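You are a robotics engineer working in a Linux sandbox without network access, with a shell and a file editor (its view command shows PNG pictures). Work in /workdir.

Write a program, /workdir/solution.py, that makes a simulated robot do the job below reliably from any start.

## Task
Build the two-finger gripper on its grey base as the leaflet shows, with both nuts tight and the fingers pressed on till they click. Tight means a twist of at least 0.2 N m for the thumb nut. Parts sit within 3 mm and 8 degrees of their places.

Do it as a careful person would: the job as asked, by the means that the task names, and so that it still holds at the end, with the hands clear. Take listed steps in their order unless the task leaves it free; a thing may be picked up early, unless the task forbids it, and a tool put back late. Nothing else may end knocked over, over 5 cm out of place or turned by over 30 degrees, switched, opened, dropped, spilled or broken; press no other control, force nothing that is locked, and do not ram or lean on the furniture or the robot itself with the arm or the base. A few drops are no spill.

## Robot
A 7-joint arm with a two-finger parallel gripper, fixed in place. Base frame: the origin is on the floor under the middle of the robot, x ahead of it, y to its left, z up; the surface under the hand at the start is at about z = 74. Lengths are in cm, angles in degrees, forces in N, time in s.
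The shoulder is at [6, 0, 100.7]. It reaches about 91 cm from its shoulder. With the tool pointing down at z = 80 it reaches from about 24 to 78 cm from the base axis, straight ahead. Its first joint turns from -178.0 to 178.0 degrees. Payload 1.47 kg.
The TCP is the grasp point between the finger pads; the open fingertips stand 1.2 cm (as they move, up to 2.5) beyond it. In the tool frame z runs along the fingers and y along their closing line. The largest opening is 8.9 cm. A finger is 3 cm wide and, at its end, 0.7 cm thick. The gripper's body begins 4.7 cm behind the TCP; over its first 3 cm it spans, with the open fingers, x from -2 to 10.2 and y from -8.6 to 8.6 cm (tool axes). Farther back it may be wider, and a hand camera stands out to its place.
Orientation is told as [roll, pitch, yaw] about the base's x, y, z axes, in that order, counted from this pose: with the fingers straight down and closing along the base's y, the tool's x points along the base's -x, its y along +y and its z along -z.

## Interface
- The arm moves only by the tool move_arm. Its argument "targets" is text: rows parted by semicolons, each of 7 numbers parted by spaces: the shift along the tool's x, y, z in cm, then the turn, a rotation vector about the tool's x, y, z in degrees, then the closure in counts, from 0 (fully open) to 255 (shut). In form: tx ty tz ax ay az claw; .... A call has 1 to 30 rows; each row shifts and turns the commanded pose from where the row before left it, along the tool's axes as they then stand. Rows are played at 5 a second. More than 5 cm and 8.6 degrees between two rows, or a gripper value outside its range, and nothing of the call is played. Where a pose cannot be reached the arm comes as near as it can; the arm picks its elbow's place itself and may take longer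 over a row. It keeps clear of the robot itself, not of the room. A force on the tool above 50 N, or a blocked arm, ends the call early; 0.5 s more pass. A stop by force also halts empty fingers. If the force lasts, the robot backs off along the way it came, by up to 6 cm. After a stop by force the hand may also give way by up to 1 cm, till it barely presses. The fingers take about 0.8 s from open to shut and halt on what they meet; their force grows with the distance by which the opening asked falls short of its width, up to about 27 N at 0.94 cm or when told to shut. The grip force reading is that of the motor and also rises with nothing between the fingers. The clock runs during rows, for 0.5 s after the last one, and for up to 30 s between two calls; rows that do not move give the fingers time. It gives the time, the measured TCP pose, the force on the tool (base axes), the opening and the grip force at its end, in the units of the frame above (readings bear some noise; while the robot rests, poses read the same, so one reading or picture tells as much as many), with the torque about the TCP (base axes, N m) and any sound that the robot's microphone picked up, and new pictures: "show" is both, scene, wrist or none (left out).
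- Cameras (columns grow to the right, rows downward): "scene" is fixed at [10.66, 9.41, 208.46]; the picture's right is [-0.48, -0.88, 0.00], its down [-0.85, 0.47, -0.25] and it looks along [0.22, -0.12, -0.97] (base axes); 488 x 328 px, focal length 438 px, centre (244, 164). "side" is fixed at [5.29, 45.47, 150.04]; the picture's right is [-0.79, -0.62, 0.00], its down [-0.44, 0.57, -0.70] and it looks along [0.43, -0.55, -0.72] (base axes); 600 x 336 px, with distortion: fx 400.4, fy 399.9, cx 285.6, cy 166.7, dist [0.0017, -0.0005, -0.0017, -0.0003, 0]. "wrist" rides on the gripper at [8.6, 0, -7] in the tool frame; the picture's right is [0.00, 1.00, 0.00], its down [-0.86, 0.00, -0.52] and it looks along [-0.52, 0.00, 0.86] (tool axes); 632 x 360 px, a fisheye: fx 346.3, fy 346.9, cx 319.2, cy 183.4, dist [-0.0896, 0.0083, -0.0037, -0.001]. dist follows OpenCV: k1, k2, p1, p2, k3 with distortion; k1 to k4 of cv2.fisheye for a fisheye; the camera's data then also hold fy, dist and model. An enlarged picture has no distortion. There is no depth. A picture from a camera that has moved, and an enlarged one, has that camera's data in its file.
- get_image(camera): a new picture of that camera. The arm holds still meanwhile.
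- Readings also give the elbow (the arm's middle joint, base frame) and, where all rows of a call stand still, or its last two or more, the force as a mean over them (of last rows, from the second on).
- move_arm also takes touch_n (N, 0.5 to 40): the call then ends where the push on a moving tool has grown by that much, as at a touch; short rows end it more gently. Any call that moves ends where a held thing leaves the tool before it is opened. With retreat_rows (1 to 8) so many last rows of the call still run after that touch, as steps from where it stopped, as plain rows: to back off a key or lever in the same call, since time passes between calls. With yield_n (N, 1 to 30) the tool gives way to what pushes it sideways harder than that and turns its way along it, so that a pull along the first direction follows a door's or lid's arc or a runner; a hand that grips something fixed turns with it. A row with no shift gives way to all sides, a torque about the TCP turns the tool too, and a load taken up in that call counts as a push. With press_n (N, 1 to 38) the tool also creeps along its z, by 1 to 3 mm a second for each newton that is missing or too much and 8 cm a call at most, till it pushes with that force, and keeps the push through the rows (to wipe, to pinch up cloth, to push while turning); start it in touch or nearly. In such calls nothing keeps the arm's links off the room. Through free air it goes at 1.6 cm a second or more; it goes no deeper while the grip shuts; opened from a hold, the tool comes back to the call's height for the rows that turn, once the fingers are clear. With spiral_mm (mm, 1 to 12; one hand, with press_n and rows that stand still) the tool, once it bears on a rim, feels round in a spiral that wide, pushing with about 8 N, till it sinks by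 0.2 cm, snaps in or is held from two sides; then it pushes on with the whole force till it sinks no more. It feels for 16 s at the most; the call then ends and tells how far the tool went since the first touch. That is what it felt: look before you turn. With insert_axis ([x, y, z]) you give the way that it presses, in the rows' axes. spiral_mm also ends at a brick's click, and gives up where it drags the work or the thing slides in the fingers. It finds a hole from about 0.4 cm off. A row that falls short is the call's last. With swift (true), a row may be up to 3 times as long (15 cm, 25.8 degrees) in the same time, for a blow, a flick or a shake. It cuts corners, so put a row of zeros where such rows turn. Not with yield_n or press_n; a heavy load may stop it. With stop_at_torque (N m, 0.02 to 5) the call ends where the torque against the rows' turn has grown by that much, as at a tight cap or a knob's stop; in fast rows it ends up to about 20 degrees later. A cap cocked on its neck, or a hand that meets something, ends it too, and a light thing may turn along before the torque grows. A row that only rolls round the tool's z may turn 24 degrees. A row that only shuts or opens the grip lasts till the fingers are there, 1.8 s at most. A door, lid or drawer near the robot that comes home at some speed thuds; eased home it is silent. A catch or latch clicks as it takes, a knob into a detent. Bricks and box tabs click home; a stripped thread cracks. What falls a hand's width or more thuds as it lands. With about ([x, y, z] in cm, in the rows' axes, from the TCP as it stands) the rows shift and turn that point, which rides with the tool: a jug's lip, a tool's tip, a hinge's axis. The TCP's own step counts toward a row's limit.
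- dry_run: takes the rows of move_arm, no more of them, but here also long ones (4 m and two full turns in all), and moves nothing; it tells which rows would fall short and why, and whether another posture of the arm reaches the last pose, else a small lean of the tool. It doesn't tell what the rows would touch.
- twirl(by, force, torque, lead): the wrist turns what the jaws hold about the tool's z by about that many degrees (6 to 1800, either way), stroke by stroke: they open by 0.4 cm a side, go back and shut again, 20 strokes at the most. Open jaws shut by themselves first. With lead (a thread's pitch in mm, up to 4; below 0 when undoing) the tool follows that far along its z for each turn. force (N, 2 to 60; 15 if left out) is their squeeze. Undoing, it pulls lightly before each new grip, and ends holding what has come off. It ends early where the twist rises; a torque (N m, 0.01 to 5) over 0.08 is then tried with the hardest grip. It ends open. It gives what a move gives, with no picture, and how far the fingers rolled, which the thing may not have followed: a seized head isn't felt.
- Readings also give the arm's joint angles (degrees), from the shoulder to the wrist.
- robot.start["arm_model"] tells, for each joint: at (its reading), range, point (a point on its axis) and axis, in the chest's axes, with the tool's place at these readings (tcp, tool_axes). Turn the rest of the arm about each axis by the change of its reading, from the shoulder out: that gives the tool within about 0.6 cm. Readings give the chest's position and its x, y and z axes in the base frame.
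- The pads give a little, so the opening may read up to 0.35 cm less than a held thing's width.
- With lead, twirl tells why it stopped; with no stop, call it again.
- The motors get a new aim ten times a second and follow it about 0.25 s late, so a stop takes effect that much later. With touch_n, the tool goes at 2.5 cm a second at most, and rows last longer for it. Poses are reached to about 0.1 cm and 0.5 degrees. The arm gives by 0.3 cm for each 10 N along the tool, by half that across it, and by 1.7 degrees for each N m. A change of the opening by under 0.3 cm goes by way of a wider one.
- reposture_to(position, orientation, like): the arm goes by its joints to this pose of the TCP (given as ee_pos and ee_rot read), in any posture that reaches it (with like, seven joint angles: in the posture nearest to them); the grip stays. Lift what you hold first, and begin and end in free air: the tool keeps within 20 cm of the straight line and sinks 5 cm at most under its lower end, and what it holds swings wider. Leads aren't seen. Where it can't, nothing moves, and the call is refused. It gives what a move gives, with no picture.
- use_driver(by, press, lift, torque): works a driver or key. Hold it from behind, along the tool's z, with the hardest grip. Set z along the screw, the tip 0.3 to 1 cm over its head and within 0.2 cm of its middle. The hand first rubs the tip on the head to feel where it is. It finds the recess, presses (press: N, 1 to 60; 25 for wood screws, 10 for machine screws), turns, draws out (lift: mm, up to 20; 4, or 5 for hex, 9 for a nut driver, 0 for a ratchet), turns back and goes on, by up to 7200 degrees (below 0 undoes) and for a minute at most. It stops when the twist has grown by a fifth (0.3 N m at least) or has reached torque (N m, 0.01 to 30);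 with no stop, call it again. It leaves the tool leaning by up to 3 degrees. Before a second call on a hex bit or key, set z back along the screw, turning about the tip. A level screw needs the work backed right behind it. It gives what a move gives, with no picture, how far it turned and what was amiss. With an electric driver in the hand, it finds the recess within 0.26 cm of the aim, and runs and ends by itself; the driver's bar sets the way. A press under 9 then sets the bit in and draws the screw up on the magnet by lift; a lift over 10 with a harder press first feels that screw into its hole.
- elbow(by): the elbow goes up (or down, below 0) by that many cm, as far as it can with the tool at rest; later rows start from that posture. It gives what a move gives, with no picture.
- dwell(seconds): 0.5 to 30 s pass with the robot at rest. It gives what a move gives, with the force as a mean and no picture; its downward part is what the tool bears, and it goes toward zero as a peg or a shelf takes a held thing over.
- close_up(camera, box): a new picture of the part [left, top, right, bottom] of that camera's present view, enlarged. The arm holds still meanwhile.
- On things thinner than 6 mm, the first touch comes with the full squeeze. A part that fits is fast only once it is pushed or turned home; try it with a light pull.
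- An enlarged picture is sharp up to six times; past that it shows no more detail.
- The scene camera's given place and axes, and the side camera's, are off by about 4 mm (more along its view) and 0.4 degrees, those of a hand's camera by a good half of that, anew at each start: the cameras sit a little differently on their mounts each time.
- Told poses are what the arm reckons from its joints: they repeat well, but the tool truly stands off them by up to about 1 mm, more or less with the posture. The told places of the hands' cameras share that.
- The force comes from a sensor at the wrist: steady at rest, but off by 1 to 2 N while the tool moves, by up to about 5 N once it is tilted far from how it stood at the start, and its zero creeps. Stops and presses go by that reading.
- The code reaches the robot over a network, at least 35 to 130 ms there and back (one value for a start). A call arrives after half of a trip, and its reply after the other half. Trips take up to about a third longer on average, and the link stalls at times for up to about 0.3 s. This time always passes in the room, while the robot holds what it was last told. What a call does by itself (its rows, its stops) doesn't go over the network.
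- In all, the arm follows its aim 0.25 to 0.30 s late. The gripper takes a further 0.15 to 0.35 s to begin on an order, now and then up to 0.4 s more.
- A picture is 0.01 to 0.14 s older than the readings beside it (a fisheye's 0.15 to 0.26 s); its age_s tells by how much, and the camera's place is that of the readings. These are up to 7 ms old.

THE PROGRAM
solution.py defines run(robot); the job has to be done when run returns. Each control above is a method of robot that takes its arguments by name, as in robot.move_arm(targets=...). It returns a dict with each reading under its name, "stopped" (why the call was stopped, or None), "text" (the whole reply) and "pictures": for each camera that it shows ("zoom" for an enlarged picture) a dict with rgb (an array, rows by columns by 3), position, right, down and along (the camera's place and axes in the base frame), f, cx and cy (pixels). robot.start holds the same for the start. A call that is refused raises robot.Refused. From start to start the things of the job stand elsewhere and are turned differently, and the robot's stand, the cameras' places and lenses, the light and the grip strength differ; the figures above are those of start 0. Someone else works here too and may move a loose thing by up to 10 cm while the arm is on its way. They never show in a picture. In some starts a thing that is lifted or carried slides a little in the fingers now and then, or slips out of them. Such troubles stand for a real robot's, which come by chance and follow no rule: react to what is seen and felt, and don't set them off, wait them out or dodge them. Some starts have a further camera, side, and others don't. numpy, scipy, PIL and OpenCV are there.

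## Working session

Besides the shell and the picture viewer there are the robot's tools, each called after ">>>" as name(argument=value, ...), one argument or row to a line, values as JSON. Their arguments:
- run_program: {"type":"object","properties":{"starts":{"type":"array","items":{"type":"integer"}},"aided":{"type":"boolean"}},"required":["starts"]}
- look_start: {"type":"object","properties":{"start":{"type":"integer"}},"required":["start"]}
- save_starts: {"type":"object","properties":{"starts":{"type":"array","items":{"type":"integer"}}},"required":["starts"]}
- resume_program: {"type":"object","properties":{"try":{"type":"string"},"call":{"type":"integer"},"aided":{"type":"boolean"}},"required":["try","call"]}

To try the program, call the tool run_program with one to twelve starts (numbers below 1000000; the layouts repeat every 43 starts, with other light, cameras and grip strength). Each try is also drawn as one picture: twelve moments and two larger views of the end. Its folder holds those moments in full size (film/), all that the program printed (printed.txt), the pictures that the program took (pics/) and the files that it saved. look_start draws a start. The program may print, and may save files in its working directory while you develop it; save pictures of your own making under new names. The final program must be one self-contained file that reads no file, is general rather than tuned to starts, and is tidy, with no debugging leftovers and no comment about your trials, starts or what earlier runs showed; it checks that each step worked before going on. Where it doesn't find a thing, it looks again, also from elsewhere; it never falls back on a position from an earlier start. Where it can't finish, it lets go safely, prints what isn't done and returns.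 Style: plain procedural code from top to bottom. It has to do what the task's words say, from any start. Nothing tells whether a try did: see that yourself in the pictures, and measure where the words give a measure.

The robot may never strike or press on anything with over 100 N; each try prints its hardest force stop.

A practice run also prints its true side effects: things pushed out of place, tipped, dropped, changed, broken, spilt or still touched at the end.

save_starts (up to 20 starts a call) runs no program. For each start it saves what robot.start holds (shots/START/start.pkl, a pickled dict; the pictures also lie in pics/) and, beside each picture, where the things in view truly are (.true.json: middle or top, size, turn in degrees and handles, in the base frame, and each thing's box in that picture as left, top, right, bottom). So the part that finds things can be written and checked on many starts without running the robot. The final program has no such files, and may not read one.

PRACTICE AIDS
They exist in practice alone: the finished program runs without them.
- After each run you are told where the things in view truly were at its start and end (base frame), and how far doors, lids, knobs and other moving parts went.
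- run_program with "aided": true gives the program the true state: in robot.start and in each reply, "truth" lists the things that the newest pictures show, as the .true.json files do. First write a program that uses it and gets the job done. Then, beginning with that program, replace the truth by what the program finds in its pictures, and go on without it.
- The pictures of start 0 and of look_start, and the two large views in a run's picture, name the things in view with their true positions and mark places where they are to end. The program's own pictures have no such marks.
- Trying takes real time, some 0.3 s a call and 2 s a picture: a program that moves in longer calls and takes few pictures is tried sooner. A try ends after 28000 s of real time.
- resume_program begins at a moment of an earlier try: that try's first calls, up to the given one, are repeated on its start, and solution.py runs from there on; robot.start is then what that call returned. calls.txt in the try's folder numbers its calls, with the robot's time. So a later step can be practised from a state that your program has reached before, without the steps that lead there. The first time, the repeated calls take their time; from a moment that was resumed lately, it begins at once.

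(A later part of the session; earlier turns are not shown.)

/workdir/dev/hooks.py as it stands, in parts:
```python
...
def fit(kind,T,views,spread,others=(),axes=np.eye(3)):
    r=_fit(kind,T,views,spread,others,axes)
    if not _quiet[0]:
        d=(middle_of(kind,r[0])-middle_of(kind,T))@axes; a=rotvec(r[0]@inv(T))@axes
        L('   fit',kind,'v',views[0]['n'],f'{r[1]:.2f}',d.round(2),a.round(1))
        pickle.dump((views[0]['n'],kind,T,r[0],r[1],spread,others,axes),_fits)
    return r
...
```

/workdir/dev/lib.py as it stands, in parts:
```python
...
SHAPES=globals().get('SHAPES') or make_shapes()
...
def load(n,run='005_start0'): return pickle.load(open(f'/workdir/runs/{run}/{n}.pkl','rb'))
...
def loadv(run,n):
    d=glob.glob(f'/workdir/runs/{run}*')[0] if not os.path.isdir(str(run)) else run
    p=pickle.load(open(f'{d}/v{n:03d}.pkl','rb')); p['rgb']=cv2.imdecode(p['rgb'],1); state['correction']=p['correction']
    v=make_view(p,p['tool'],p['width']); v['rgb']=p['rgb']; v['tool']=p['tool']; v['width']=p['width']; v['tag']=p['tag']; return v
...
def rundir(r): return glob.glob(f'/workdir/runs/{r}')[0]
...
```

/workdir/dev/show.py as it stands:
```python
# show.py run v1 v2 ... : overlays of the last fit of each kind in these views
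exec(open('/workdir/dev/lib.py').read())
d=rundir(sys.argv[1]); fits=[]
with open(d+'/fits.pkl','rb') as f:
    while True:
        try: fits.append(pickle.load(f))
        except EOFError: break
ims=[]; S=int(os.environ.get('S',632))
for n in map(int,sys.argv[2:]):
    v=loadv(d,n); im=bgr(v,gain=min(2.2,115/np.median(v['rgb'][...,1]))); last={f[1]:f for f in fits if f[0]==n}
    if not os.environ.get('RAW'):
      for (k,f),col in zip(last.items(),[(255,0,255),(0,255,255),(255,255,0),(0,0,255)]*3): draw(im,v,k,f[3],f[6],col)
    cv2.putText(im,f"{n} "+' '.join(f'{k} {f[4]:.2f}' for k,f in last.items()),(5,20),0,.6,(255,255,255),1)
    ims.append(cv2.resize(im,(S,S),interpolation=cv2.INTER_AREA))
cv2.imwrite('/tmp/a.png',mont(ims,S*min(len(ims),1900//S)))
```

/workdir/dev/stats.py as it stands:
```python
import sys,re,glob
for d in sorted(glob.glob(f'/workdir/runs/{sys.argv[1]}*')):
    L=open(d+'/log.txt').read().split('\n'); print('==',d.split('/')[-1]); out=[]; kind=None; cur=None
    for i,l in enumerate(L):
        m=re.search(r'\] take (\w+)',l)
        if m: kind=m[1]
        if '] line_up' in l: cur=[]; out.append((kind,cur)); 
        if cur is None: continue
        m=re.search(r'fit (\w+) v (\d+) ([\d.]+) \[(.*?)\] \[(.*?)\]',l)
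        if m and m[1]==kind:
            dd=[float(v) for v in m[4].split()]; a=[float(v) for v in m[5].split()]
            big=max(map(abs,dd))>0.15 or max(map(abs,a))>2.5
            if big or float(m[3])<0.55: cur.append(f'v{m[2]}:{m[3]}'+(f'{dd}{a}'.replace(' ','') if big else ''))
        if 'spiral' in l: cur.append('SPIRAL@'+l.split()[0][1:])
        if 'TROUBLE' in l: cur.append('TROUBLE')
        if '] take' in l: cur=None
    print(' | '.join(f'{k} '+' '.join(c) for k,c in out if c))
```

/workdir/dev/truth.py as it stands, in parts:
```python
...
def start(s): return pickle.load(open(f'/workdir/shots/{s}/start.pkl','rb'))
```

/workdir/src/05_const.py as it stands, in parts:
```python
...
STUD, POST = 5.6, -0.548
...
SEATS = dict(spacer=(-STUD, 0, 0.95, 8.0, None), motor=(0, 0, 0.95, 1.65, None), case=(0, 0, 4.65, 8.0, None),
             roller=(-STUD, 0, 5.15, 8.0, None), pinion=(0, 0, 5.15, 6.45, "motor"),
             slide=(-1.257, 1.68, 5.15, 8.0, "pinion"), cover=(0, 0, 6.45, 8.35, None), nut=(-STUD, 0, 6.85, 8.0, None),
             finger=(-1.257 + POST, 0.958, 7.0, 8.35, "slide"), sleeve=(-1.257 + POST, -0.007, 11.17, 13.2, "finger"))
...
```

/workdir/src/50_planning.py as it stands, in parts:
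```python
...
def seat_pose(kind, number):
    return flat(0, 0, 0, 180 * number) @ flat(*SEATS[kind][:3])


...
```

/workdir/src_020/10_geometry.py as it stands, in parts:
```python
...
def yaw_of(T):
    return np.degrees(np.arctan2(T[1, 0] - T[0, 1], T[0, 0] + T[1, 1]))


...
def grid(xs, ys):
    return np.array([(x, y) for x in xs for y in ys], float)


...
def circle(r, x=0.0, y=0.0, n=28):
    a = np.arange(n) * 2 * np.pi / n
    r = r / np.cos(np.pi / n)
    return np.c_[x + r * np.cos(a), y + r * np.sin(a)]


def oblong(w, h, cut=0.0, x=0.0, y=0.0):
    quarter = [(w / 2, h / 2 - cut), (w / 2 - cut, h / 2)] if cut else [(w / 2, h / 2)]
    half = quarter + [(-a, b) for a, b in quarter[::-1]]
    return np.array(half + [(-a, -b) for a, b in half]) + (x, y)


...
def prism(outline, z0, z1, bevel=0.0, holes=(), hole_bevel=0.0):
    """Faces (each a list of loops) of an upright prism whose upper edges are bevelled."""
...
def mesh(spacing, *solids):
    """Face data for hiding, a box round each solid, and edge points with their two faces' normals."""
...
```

```bash
cd /workdir; for s in 2 9; do grep -v 'plan_grasp\|move 1 ' runs/025_start$s/log.txt | grep -B5 "TROUBLE the fingers meet" | sed 's/ q3.*q7 [-0-9]*//; s/ M \[[^]]*\]//; s/{.touch_n.: \([0-9.]*\)}/T\1/' | cut -c1-150; done; grep -h TROUBLE runs/025_*/log.txt | sed 's/.*TROUBLE//' | sort | uniq -c; python dev/stats.py 025 | cut -c1-600
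```

```text
[218 t396]    search cover v 58 [0.8, 0.1, 0.09] [ 0.01 -0.01  0.01]
[218 t396]    -> 16.81 6.80 2.94 | -0.5 9.1 -173.8 0.385 [ 0.   2.7 -0.7] False lean 6 stretch 63.1 danger 0
[218 t396] reach_for cover
[219 t401]   . move 10 T6 16.83 6.63 5.20 F [-0.2, -0.66, -0.49] w 0.88 g 0.0 
[220 t403]   . move 10 T5 16.77 6.79 3.25 F [-0.3, -0.2, 0.0] w 0.88 g 0.0 stopped in row 9: touch
[220 t403] TROUBLE the fingers meet something on the way to the cover
--
[234 t426]    search cover v 62 [0.8, 0.09, 0.09] [ 0.02 -0.02 -0.06]
[234 t426]    -> 16.82 6.81 2.94 | -0.5 9.1 -173.8 0.385 [ 0.   2.7 -0.7] False lean 6 stretch 63.1 danger 0
[234 t426] reach_for cover
[235 t431]   . move 10 T6 16.80 6.62 5.26 F [0.06, -0.62, -0.4] w 0.76 g 0.1 
[236 t434]   . move 10 T5 16.80 6.85 3.22 F [-0.2, -0.4, 0.2] w 0.76 g 0.0 stopped in row 9: touch
[236 t434] TROUBLE the fingers meet something on the way to the cover
[218 t402]    search cover v 58 [0.79, 0.1, 0.1] [ 0.01 -0.03 -0.06]
[218 t402]    -> 25.33 -0.02 3.02 | -0.3 -4.5 171.1 0.385 [ 0.   2.7 -0.7] False lean 3 stretch 63.8 danger 0
[218 t402] reach_for cover
[219 t407]   . move 10 T6 25.38 -0.14 5.26 F [-0.1, 0.02, 0.06] w 0.88 g 0.1 
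[220 t410]   . move 10 T5 25.37 -0.17 3.34 F [-0.1, 0.1, 0.4] w 0.88 g 0.1 stopped in row 9: touch
[220 t410] TROUBLE the fingers meet something on the way to the cover
      1  a roller can't be built in
      1  a slide can't be built in
     14  the arm doesn't get there
      1  the case has slipped out of the fingers
      7  the fingers meet something on the way to the cover
      1  the nut is no longer where it was
      1  the roller has slipped out of the fingers
      2  the sleeve has slipped out of the fingers
      1  the sleeve is no longer where it was
      8  the slide doesn't go in
      1  the slide has slipped out of the fingers
== 025_start10
spacer v20:0.68[-0.27,-0.05,0.08][0.6,-0.4,-0.0] v20:0.69[-0.24,-0.03,0.06][0.1,-0.4,-0.0] | case SPIRAL@115 | roller v37:0.79[-0.25,-0.04,0.07][0.2,-0.4,-0.0] v37:0.80[-0.22,-0.04,0.04][0.0,-0.2,-0.0] | finger v77:0.84[-0.26,-0.03,0.06][-0.2,0.3,-0.6] v77:0.84[-0.22,-0.02,0.03][-0.0,0.1,-0.4] | finger v83:0.76[-0.21,0.0,0.12][0.5,0.5,0.6] SPIRAL@453
== 025_start11
case v32:0.54 | roller v36:0.46[-0.31,-0.03,0.09][0.0,0.2,-0.0] v36:0.47[-0.26,-0.03,0.04][0.0,0.3,0.0] | roller TROUBLE
== 025_start13
roller v42:0.71[-0.11,0.05,0.17][-0.3,-0.5,0.0] | finger SPIRAL@450 | sleeve v95:0.89[-0.22,0.04,-0.02][-0.0,-0.3,0.1] v95:0.89[-0.21,0.04,-0.03][-0.0,-0.3,0.1]
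== 025_start15
roller v42:0.53 v42:0.53 | slide TROUBLE | nut v94:0.80[-0.17,0.01,0.11][-0.1,0.4,-0.0] v94:0.80[-0.16,0.01,0.1][-0.1,0.4,-0.0] | finger v99:0.81[0.13,-0.04,0.39][-0.1,-0.2,0.1] v99:0.26 SPIRAL@515 | sleeve SPIRAL@603 | sleeve SPIRAL@679
== 025_start16
roller v38:0.60[-0.29,-0.08,0.1][0.2,-0.4,0.0] v38:0.60[-0.24,-0.08,0.06][0.1,-0.1,0.0] | slide SPIRAL@207 SPIRAL@210 SPIRAL@213 SPIRAL@216 TROUBLE | slide SPIRAL@238 SPIRAL@241 SPIRAL@244 SPIRAL@247 TROUBLE | slide SPIRAL@269 SPIRAL@272 SPIRAL@275 SPIRAL@278 TROUBLE | slide SPIRAL@300 SPIRAL@303 SPIRAL@306 SPIRAL@309 TROUBLE | slide SPIRAL@331 SPIRAL@334 SPIRAL@337 SPIRAL@340 TROUBLE | slide SPIRAL@360 SPIRAL@363 SPIRAL@366 SPIRAL@369 TROUBLE | slide SPIRAL@389 SPIRAL@392 SPIRAL@395 SPIRAL@398 TROUBLE | slide SPIRAL@420 SPIRAL@423 SPIRAL@426 SPIRAL@429 TROUBLE TROUBLE
== 025_start17
spacer v24:0.75[-0.25,-0.03,0.07][-0.7,-0.5,0.0] v24:0.76[-0.22,-0.04,0.04][-0.3,-0.6,-0.0] | case TROUBLE v37:0.25[-0.13,-0.12,0.32][1.6,-0.9,0.1] v37:0.24 v37:0.23[0.09,-0.1,0.23][1.4,-0.3,0.0] v37:0.25[-0.03,-0.3,0.22][0.5,-0.5,0.3] v37:0.24[-0.03,-0.29,-0.2][0.5,-1.0,0.4] v37:0.25 | case v50:0.62[-0.16,0.0,0.04][0.1,-0.5,-0.1] | roller v58:0.82[-0.26,-0.0,0.04][0.1,-0.5,0.0] v58:0.82[-0.24,-0.0,0.02][0.0,-0.3,0.0] | pinion SPIRAL@229 | cover v75:0.66[0.2,0.0,-0.06][-0.0,0.0,-0.0] | finger v96:0.74[-0.3,0.03,0.06][0.5,1.0,0.5] v96:0.75[-0.24,0.0,0.0][0.2,0.6,0.3] SPIRAL@487 | sleeve SPIRAL@
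== 025_start2
spacer v25:0.68[-0.22,0.0,0.18][-0.2,-0.3,0.0] v25:0.68[-0.18,0.0,0.14][-0.1,-0.3,0.0] | roller v39:0.49 v39:0.49 | roller v43:0.76[-0.3,0.05,0.16][-0.3,-0.5,0.0] v43:0.74[-0.25,0.05,0.1][-0.1,-0.2,0.0] | slide v52:0.70[0.17,-0.0,-0.04][0.6,-0.4,-0.0] v52:0.70[0.16,-0.01,-0.02][0.2,-0.4,-0.6] | slide v56:0.63[-0.17,0.05,0.04][-0.3,-0.1,-0.4] v56:0.63[-0.16,0.05,0.03][-0.2,-0.1,-0.4] | cover v70:0.63[0.18,-0.0,0.02][0.0,-0.2,-0.2] v70:0.63[0.18,-0.0,0.02][0.0,-0.2,-0.2] | nut v79:0.77[-0.2,0.01,0.04][-0.3,0.2,-0.0] v79:0.76[-0.2,0.01,0.04][-0.2,0.2,-0.0] | finger SPIRAL@470 | sleeve v100:0.87[-
== 025_start9
motor v28:0.84[0.16,0.07,-0.02][0.1,-0.1,0.0] v28:0.83[0.16,0.07,-0.01][0.1,-0.1,0.0] | roller v42:0.54 | pinion SPIRAL@176 | slide v51:0.63[0.16,0.08,0.05][-0.8,-0.2,-0.5] v51:0.62[0.16,0.08,0.05][-0.4,-0.2,-0.3] | finger SPIRAL@467 | sleeve SPIRAL@488
```

```bash
cd /workdir; for d in runs/02[05]_*; do grep -v 'plan_grasp\|move 1 \| fit \|search' $d/log.txt | grep -B4 "TROUBLE.*slip" | sed 's/ q3.*q7 [-0-9]*//; s/ M \[[^]]*\]//; s/ F \[[^]]*\]//; s/{.touch_n.: \([0-9.]*\)}/T\1/' | cut -c1-170 | sed "s/^/${d: -7} /"; done
```

```text
_start1 [179 t339]   . move 2  26.98 -16.98 4.48 w 0.8 g 27.8 
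_start1 [179 t339] build_in
_start1 [179 t339] line_up 1 0
_start1 [180 t341]   . move 8  26.99 -16.92 14.77 w 0.0 g 20.1 stopped in row 8: the held thing left the tool
_start1 [180 t341] TROUBLE the slide has slipped out of the fingers
_start1 --
_start1 [223 t417]   . move 2  7.22 -10.37 3.55 w 2.6 g 28.7 
_start1 [223 t417] build_in
_start1 [223 t417] line_up 1 0
_start1 [224 t420]   . move 8  7.20 -10.43 13.96 w 0.0 g 21.7 stopped in row 8: the held thing left the tool
_start1 [224 t420] TROUBLE the nut has slipped out of the fingers
_start5 [104 t184]   . move 2  -18.14 8.58 2.56 w 5.67 g 27.9 
_start5 [104 t184] build_in
_start5 [104 t184] line_up 0 0
_start5 [105 t186]   . move 7  -18.11 8.55 12.43 w 0.0 g 23.2 stopped in row 7: the held thing left the tool
_start5 [105 t186] TROUBLE the case has slipped out of the fingers
_start8 [101 t177]   . move 2  21.74 -6.41 4.00 w 4.15 g 27.6 
_start8 [101 t177] build_in
_start8 [101 t177] line_up 0 180
_start8 [102 t180]   . move 7  21.67 -6.41 13.89 w 0.0 g 22.5 stopped in row 7: the held thing left the tool
_start8 [102 t180] TROUBLE the motor has slipped out of the fingers
_start8 --
_start8 [190 t343] build_in
_start8 [190 t343] line_up 1 0
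_start8 [191 t345]   . move 7  5.51 -15.81 14.49 w 0.79 g 27.8 
_start8 [192 t348]   . repo   2.91 -3.72 14.65 w 0.0 g 20.9 heard: thud / stopped: the held thing left the tool
_start8 [192 t348] TROUBLE the slide has slipped out of the fingers
start11 [140 t243] build_in
start11 [140 t243] line_up 1 0
start11 [141 t245]   . move 8  -36.48 -4.79 12.84 w 1.83 g 28.1 
start11 [142 t248]   . repo   2.42 0.66 12.77 w 0.0 g 20.8 heard: thud / stopped: the held thing left the tool
start11 [142 t248] TROUBLE the roller has slipped out of the fingers
start15 [185 t318]   . move 2  23.92 1.50 4.63 w 0.8 g 26.5 
start15 [185 t318] build_in
start15 [185 t318] line_up 1 0
start15 [186 t320]   . move 7  23.94 1.44 14.51 w 0.0 g 21.9 stopped in row 7: the held thing left the tool
start15 [186 t320] TROUBLE the slide has slipped out of the fingers
start15 --
start15 [545 t1072]    -> 2.03 -13.76 3.64 | 11.9 10.5 -96.6 lean 14 part tilt 0 danger 0
start15 [546 t1074]   . move 10  -5.56 -11.29 18.94 w 1.48 g 26.8 
start15 [547 t1076]   . repo   2.08 -13.76 18.95 w 1.48 g 26.9 
start15 [548 t1078]   . move 16 T5 2.04 -13.76 15.26 w 0.0 g 22.0 heard: thud / stopped in row 5: the held thing left the tool
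start15 [548 t1078] TROUBLE the sleeve has slipped out of the fingers
start15 --
start15 [617 t1216]    -> -16.03 -3.87 3.44 | 4.8 6.1 -75.6 lean 7 part tilt 0 danger 0
start15 [618 t1218]   . move 10  -16.15 -9.18 19.00 w 1.48 g 27.0 
start15 [619 t1219]   . repo   -16.07 -3.85 19.08 w 1.48 g 27.4 
start15 [620 t1221]   . move 17 T5 -16.04 -3.85 16.25 w 0.0 g 20.3 heard: thud / stopped in row 4: the held thing left the tool
start15 [620 t1221] TROUBLE the sleeve has slipped out of the fingers
start17 [121 t212] build_in
start17 [121 t212] line_up 0 180
start17 [122 t214]   . move 8  -28.10 4.04 12.61 w 5.67 g 26.9 
start17 [123 t216]   . repo   -0.52 0.65 12.47 w 1.0 g 1.9 stopped: the held thing left the tool
start17 [123 t216] TROUBLE the case has slipped out of the fingers
```

```bash
cd /workdir; grep -v 'plan_grasp\|move 1 \| fit \|repo' runs/025_start17/log.txt | grep -A42 "TROUBLE.*slip" | sed 's/ q3.*q7 [-0-9]*//; s/ M \[[^]]*\]//; s/ F \[[^]]*\]//; s/{.touch_n.: \([0-9.]*\)}/T\1/' | cut -c1-150; cd dev; S=474 RAW=1 python show.py 025_start17 34 35 37 38
```

```text
[123 t216] TROUBLE the case has slipped out of the fingers
[123 t216] TRUTH case [-17.56   3.04   1.36] yaw -26.2 tilt 3 [74.2, 76.6]
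[124 t217]   . move 3  -0.70 0.65 12.42 w 0.0 g 21.9 
[124 t217] find_again case
[125 t219]   . move 2  -0.70 0.65 12.42 w 8.88 g 0.1 
[134 t230]    search case tilt 0 3 views [0.46, 0.39, 0.3, 0.27] [-16.4   2.3   0.7]
[134 t230] inspect_seat case 0
[143 t243]    -> None
[167 t264]    search case tilt 0 8 views [0.79, 0.38, 0.36, 0.34] [-17.8   3.    0.9]
[167 t264] TRUTH case [-17.63   2.97   0.86] yaw -26.2 tilt 0 [74.0, 75.8]
[167 t264] take case
[167 t264]    -> -19.11 3.71 2.52 | 0.0 0.0 -26.0 5.66 [1.5 0.  0.4] True lean 0 stretch 59.4 danger 0
[169 t273]   . move 2  -19.09 3.69 12.55 w 6.99 g 0.1 
[170 t273]    search case v 48 [0.77, 0.18, 0.17, 0.07] [-0.01  0.03 -0.07]
[170 t273]    -> -19.14 3.72 2.46 | 0.0 0.0 -26.0 5.66 [1.5 0.  0.4] True lean 0 stretch 59.4 danger 0
[170 t273] reach_for case
[171 t277]   . move 10 T6 -19.09 3.73 5.28 w 6.99 g 0.1 
[172 t280]   . move 12 T5 -19.07 3.70 2.43 w 6.99 g 0.1 
[174 t283]   . move 2  -19.07 3.71 2.45 w 5.67 g 27.0 
[174 t283] build_in
[174 t283] line_up 0 180
[175 t285]   . move 8  -19.11 3.66 12.54 w 5.67 g 26.6 
[177 t288]   . move 4 T6 -1.41 0.03 11.16 w 5.67 g 26.4 
[179 t290]   . move 4 T5 -1.51 0.03 10.79 w 5.67 g 27.2 
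[179 t290] insert
[180 t294]   . move 22 T6 -1.55 0.03 7.14 w 5.67 g 26.6 stopped in row 22: touch
[181 t296]   . move 2  -1.54 0.03 7.14 w 6.64 g 0.0 
[181 t296] confirm case 0
[182 t298]   . move 5  -1.58 -0.02 12.52 w 6.64 g 0.1 
[183 t298] TRUTH case [ 0.11 -0.03  5.5 ] yaw -0.3 tilt 0 [78.7, 80.4]
[183 t298] take roller
[183 t298]    -> -11.56 6.27 2.82 | 0.0 0.0 -45.3 1.86 [0.  0.  0.2] True lean 0 stretch 59.9 danger 0
[185 t301]   . move 2  -11.54 6.31 12.56 w 3.24 g 0.1 
[186 t301]    search roller v 52 [0.85, 0.84, 0.84, 0.32] [ 0.03 -0.01 -0.01]
[186 t301]    -> -11.53 6.29 2.82 | 0.0 0.0 -45.3 1.86 [0.  0.  0.2] True lean 0 stretch 59.9 danger 0
[186 t301] reach_for roller
[187 t306]   . move 10 T6 -11.51 6.24 4.78 w 3.24 g 0.1 
[188 t308]   . move 9 T5 -11.53 6.26 2.83 w 3.24 g 0.0 
[190 t310]   . move 2  -11.53 6.26 2.83 w 1.84 g 26.8 
[190 t310] build_in
[190 t310] line_up 0 0
[191 t312]   . move 7  -11.56 6.30 12.81 w 1.84 g 27.0 
[193 t317]   . move 4 T6 -5.49 0.01 11.36 w 1.84 g 26.6 
```

View /tmp/a.png

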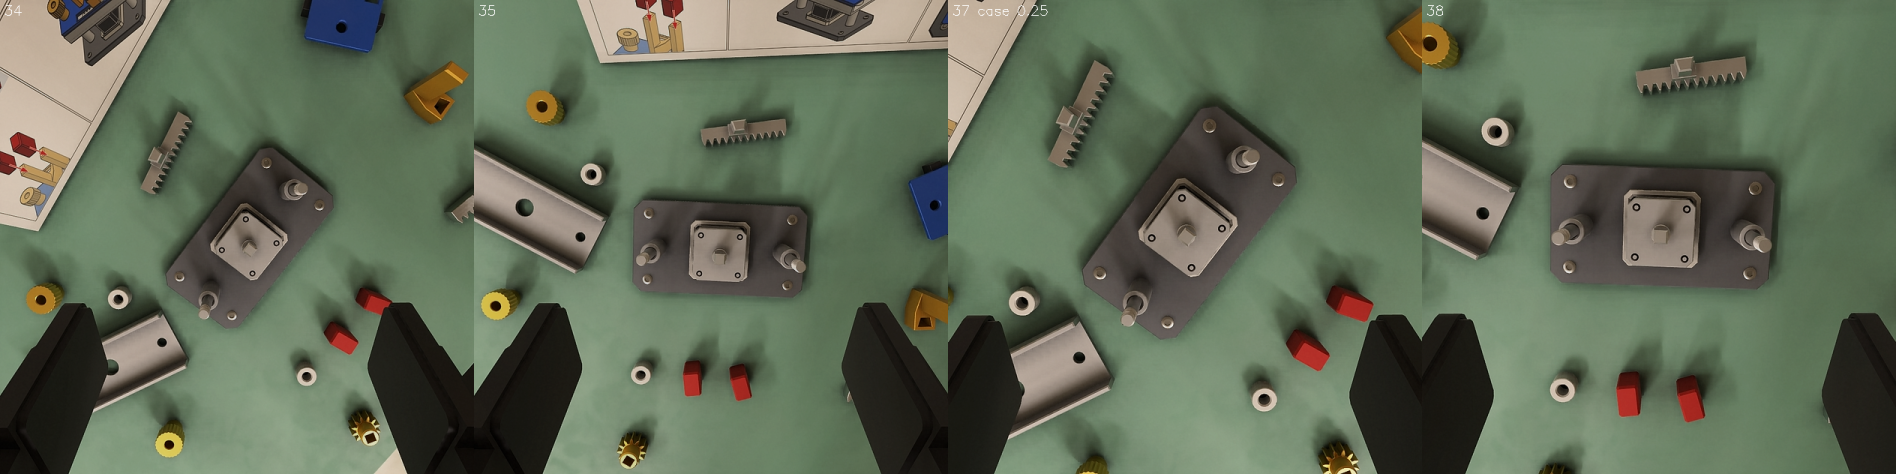

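```bash
cd /workdir/dev; cat > t6.py <<'E'
exec(open('/workdir/dev/lib.py').read())
sides, quarters = (-1, 1), grid((-1, 1), (-1, 1)); sh=[circle(0.425, STUD * s) for s in sides]
studs=[prism(circle(0.397, STUD * s, 0, 20), 0.95, 8.0, 0.065) for s in sides]
plate=[prism(oblong(15.58, 8.38, 0.79), 0, 0.95, 0, [circle(0.46, *q * (6.42, 3.0)) for q in quarters])]
case=[prism(oblong(14.04, 4.98), 4.65, 5.15, 0, [circle(0.785)] + sh),*[prism(oblong(14.04, 0.34, 0, 0, 2.66 * s), 4.65, 6.44) for s in sides]]
cover=[prism(oblong(14.0, 5.71, 0.2), 6.45, 6.85, 0,[circle(0.886)] + sh + [oblong(6.6, 1.08, 0, 0, 1.93 * s) for s in sides])]
SHAPES['Jcase']=mesh(.2,*plate,*studs,*case); SHAPES['Jcover']=mesh(.2,*plate,*studs,*case,*cover); SHAPES['Jbase']=SHAPES['base']
for s in sys.argv[1:]:
    d=rundir(s); fits=[]
    with open(d+'/fits.pkl','rb') as f:
        while True:
            try: fits.append(pickle.load(f))
            except EOFError: break
    B=pickle.load(open(d+'/v010.pkl','rb'))['st']['base']; res={}
    for n,kind,T0,T1,share,spread,others,axes in fits:
        if spread is None or list(spread)!=[0.08,0.08,0.02,0,0,0.15]: continue
        v=loadv(d,n); seat=seat_pose(kind,0) if kind in SEATS else np.eye(4)
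        Ta=T1@inv(seat); Tb=fit(kind,B@seat,[v],[.08,.08,0,0,0,.15],others)[0]@inv(seat)
        Tc=fit('J'+kind,B,[v],[.08,.08,0,0,0,.15],[o for o in others if o[0] not in('base','case')])[0]
        res.setdefault(kind,[]).append([[*(inv(B)@T)[:3,3],yaw_of(inv(B)@T)] for T in(Ta,Tb,Tc)])
    for k,r in res.items():
        r=np.array(r); print(s[-7:],k,len(r),' | '.join(f'mean {r[:,i].mean(0).round(2)} sd {r[:,i].std(0).round(2)[[0,1,3]]} max {abs(r[:,i,:2]).max():.2f}' for i in range(3)))
E
python t6.py 025_start16 025_start10 025_start17 025_start2 025_start9 | sed 's/  */ /g'; python - <<'E'
import pickle
for s in range(0,20,3):
    S=pickle.load(open(f'/workdir/shots/{s}/start.pkl','rb')); print(S['chest position'],S['arm_model']['point'][1],end='; ')
E
```

```text
start16 base 7 mean [-0. -0.03 0.02 0.14] sd [0.05 0.02 0.1 ] max 0.10 | mean [ 0.01 -0.03 0. 0.09] sd [0.03 0.02 0.1 ] max 0.08 | mean [ 0.01 -0.04 0. 0.08] sd [0.03 0.02 0.1 ] max 0.08
start16 case 21 mean [ 0.14 -0.03 -0.14 0.14] sd [0.09 0.03 0.09] max 0.22 | mean [ 0.01 -0.08 0. 0.07] sd [0.02 0.03 0.1 ] max 0.12 | mean [-0.01 -0.02 0. 0.03] sd [0.03 0.01 0.07] max 0.05
start10 base 7 mean [-0.04 0. -0.01 0.06] sd [0.03 0.02 0.09] max 0.07 | mean [-0.03 -0. 0. 0.01] sd [0.02 0.02 0.07] max 0.06 | mean [-0.03 -0. 0. 0.02] sd [0.02 0.02 0.07] max 0.06
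start10 case 12 mean [-0.01 -0.01 -0.02 0.02] sd [0.03 0.03 0.22] max 0.06 | mean [-0. -0.01 0. -0.01] sd [0.02 0.03 0.19] max 0.06 | mean [-0.01 -0. 0. 0.02] sd [0.03 0.02 0.11] max 0.06
start10 cover 24 mean [-0.01 0.02 -0.06 0.15] sd [0.03 0.02 0.17] max 0.09 | mean [-0. 0.03 0. 0.13] sd [0.03 0.03 0.17] max 0.09 | mean [-0. 0.04 0. 0.09] sd [0.02 0.03 0.12] max 0.09
start17 base 7 mean [-0. -0. 0.05 0.04] sd [0.04 0.02 0.06] max 0.07 | mean [-0. -0.01 0. 0.03] sd [0.03 0.02 0.06] max 0.05 | mean [-0. -0.01 0. 0.02] sd [0.03 0.02 0.06] max 0.05
start17 case 12 mean [ 0.01 -0.02 -0.02 0.14] sd [0.04 0.03 0.09] max 0.08 | mean [ 0.01 -0.01 0. 0.06] sd [0.04 0.03 0.14] max 0.09 | mean [-0. -0.01 0. 0.05] sd [0.04 0.02 0.11] max 0.09
start17 cover 23 mean [ 0.02 0. -0.04 -0.19] sd [0.03 0.03 0.11] max 0.07 | mean [ 0.01 0.02 0. -0.13] sd [0.03 0.02 0.15] max 0.07 | mean [ 0.01 0.02 0. -0.04] sd [0.02 0.02 0.11] max 0.07
_start2 base 7 mean [ 0.05 -0.12 -0.05 -0.06] sd [0.05 0.02 0.06] max 0.15 | mean [ 0.05 -0.12 0. -0.06] sd [0.06 0.02 0.04] max 0.17 | mean [ 0.05 -0.07 0. -0.04] sd [0.06 0.12 0.05] max 0.23
_start2 case 13 mean [ 0.07 -0.15 -0.08 -0.01] sd [0.03 0.03 0.05] max 0.18 | mean [ 0.07 -0.13 0. 0.01] sd [0.04 0.04 0.11] max 0.18 | mean [ 0.07 -0.13 0. -0.03] sd [0.05 0.03 0.07] max 0.16
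_start2 cover 22 mean [ 0.1 -0.11 -0.11 0.02] sd [0.04 0.02 0.11] max 0.16 | mean [ 0.08 -0.1 0. 0.05] sd [0.06 0.04 0.09] max 0.18 | mean [ 0.09 -0.09 0. 0.02] sd [0.04 0.04 0.08] max 0.17
_start9 base 7 mean [-0.01 -0.01 0.03 -0.04] sd [0.03 0.01 0.04] max 0.05 | mean [-0.02 -0.01 0. -0.03] sd [0.03 0.02 0.05] max 0.06 | mean [-0.02 -0.01 0. -0.01] sd [0.03 0.02 0.05] max 0.06
_start9 case 13 mean [ 0. -0.03 -0.03 0.03] sd [0.03 0.03 0.1 ] max 0.08 | mean [ 0.02 -0.03 -0. 0.02] sd [0.03 0.04 0.11] max 0.08 | mean [ 0.02 -0.02 0. 0.04] sd [0.03 0.03 0.1 ] max 0.07
_start9 cover 22 mean [ 0.03 -0.01 -0.06 0.03] sd [0.03 0.02 0.11] max 0.09 | mean [0.03 0.01 0. 0.05] sd [0.03 0.03 0.12] max 0.10 | mean [0.03 0.01 0. 0.05] sd [0.03 0.03 0.09] max 0.09
[0.01, -0.02, 100.72] [6.0, 0.0, 0.0]; [0.0, 0.0, 100.68] [6.0, 0.0, 0.0]; [-0.0, 0.01, 100.69] [6.0, 0.0, 0.0]; [0.01, 0.0, 100.7] [6.0, 0.0, 0.0]; [-0.0, -0.01, 100.7] [6.0, 0.0, 0.0]; [0.01, 0.0, 100.71] [6.0, 0.0, 0.0]; [0.0, 0.01, 100.7] [6.0, 0.0, 0.0]; 
```

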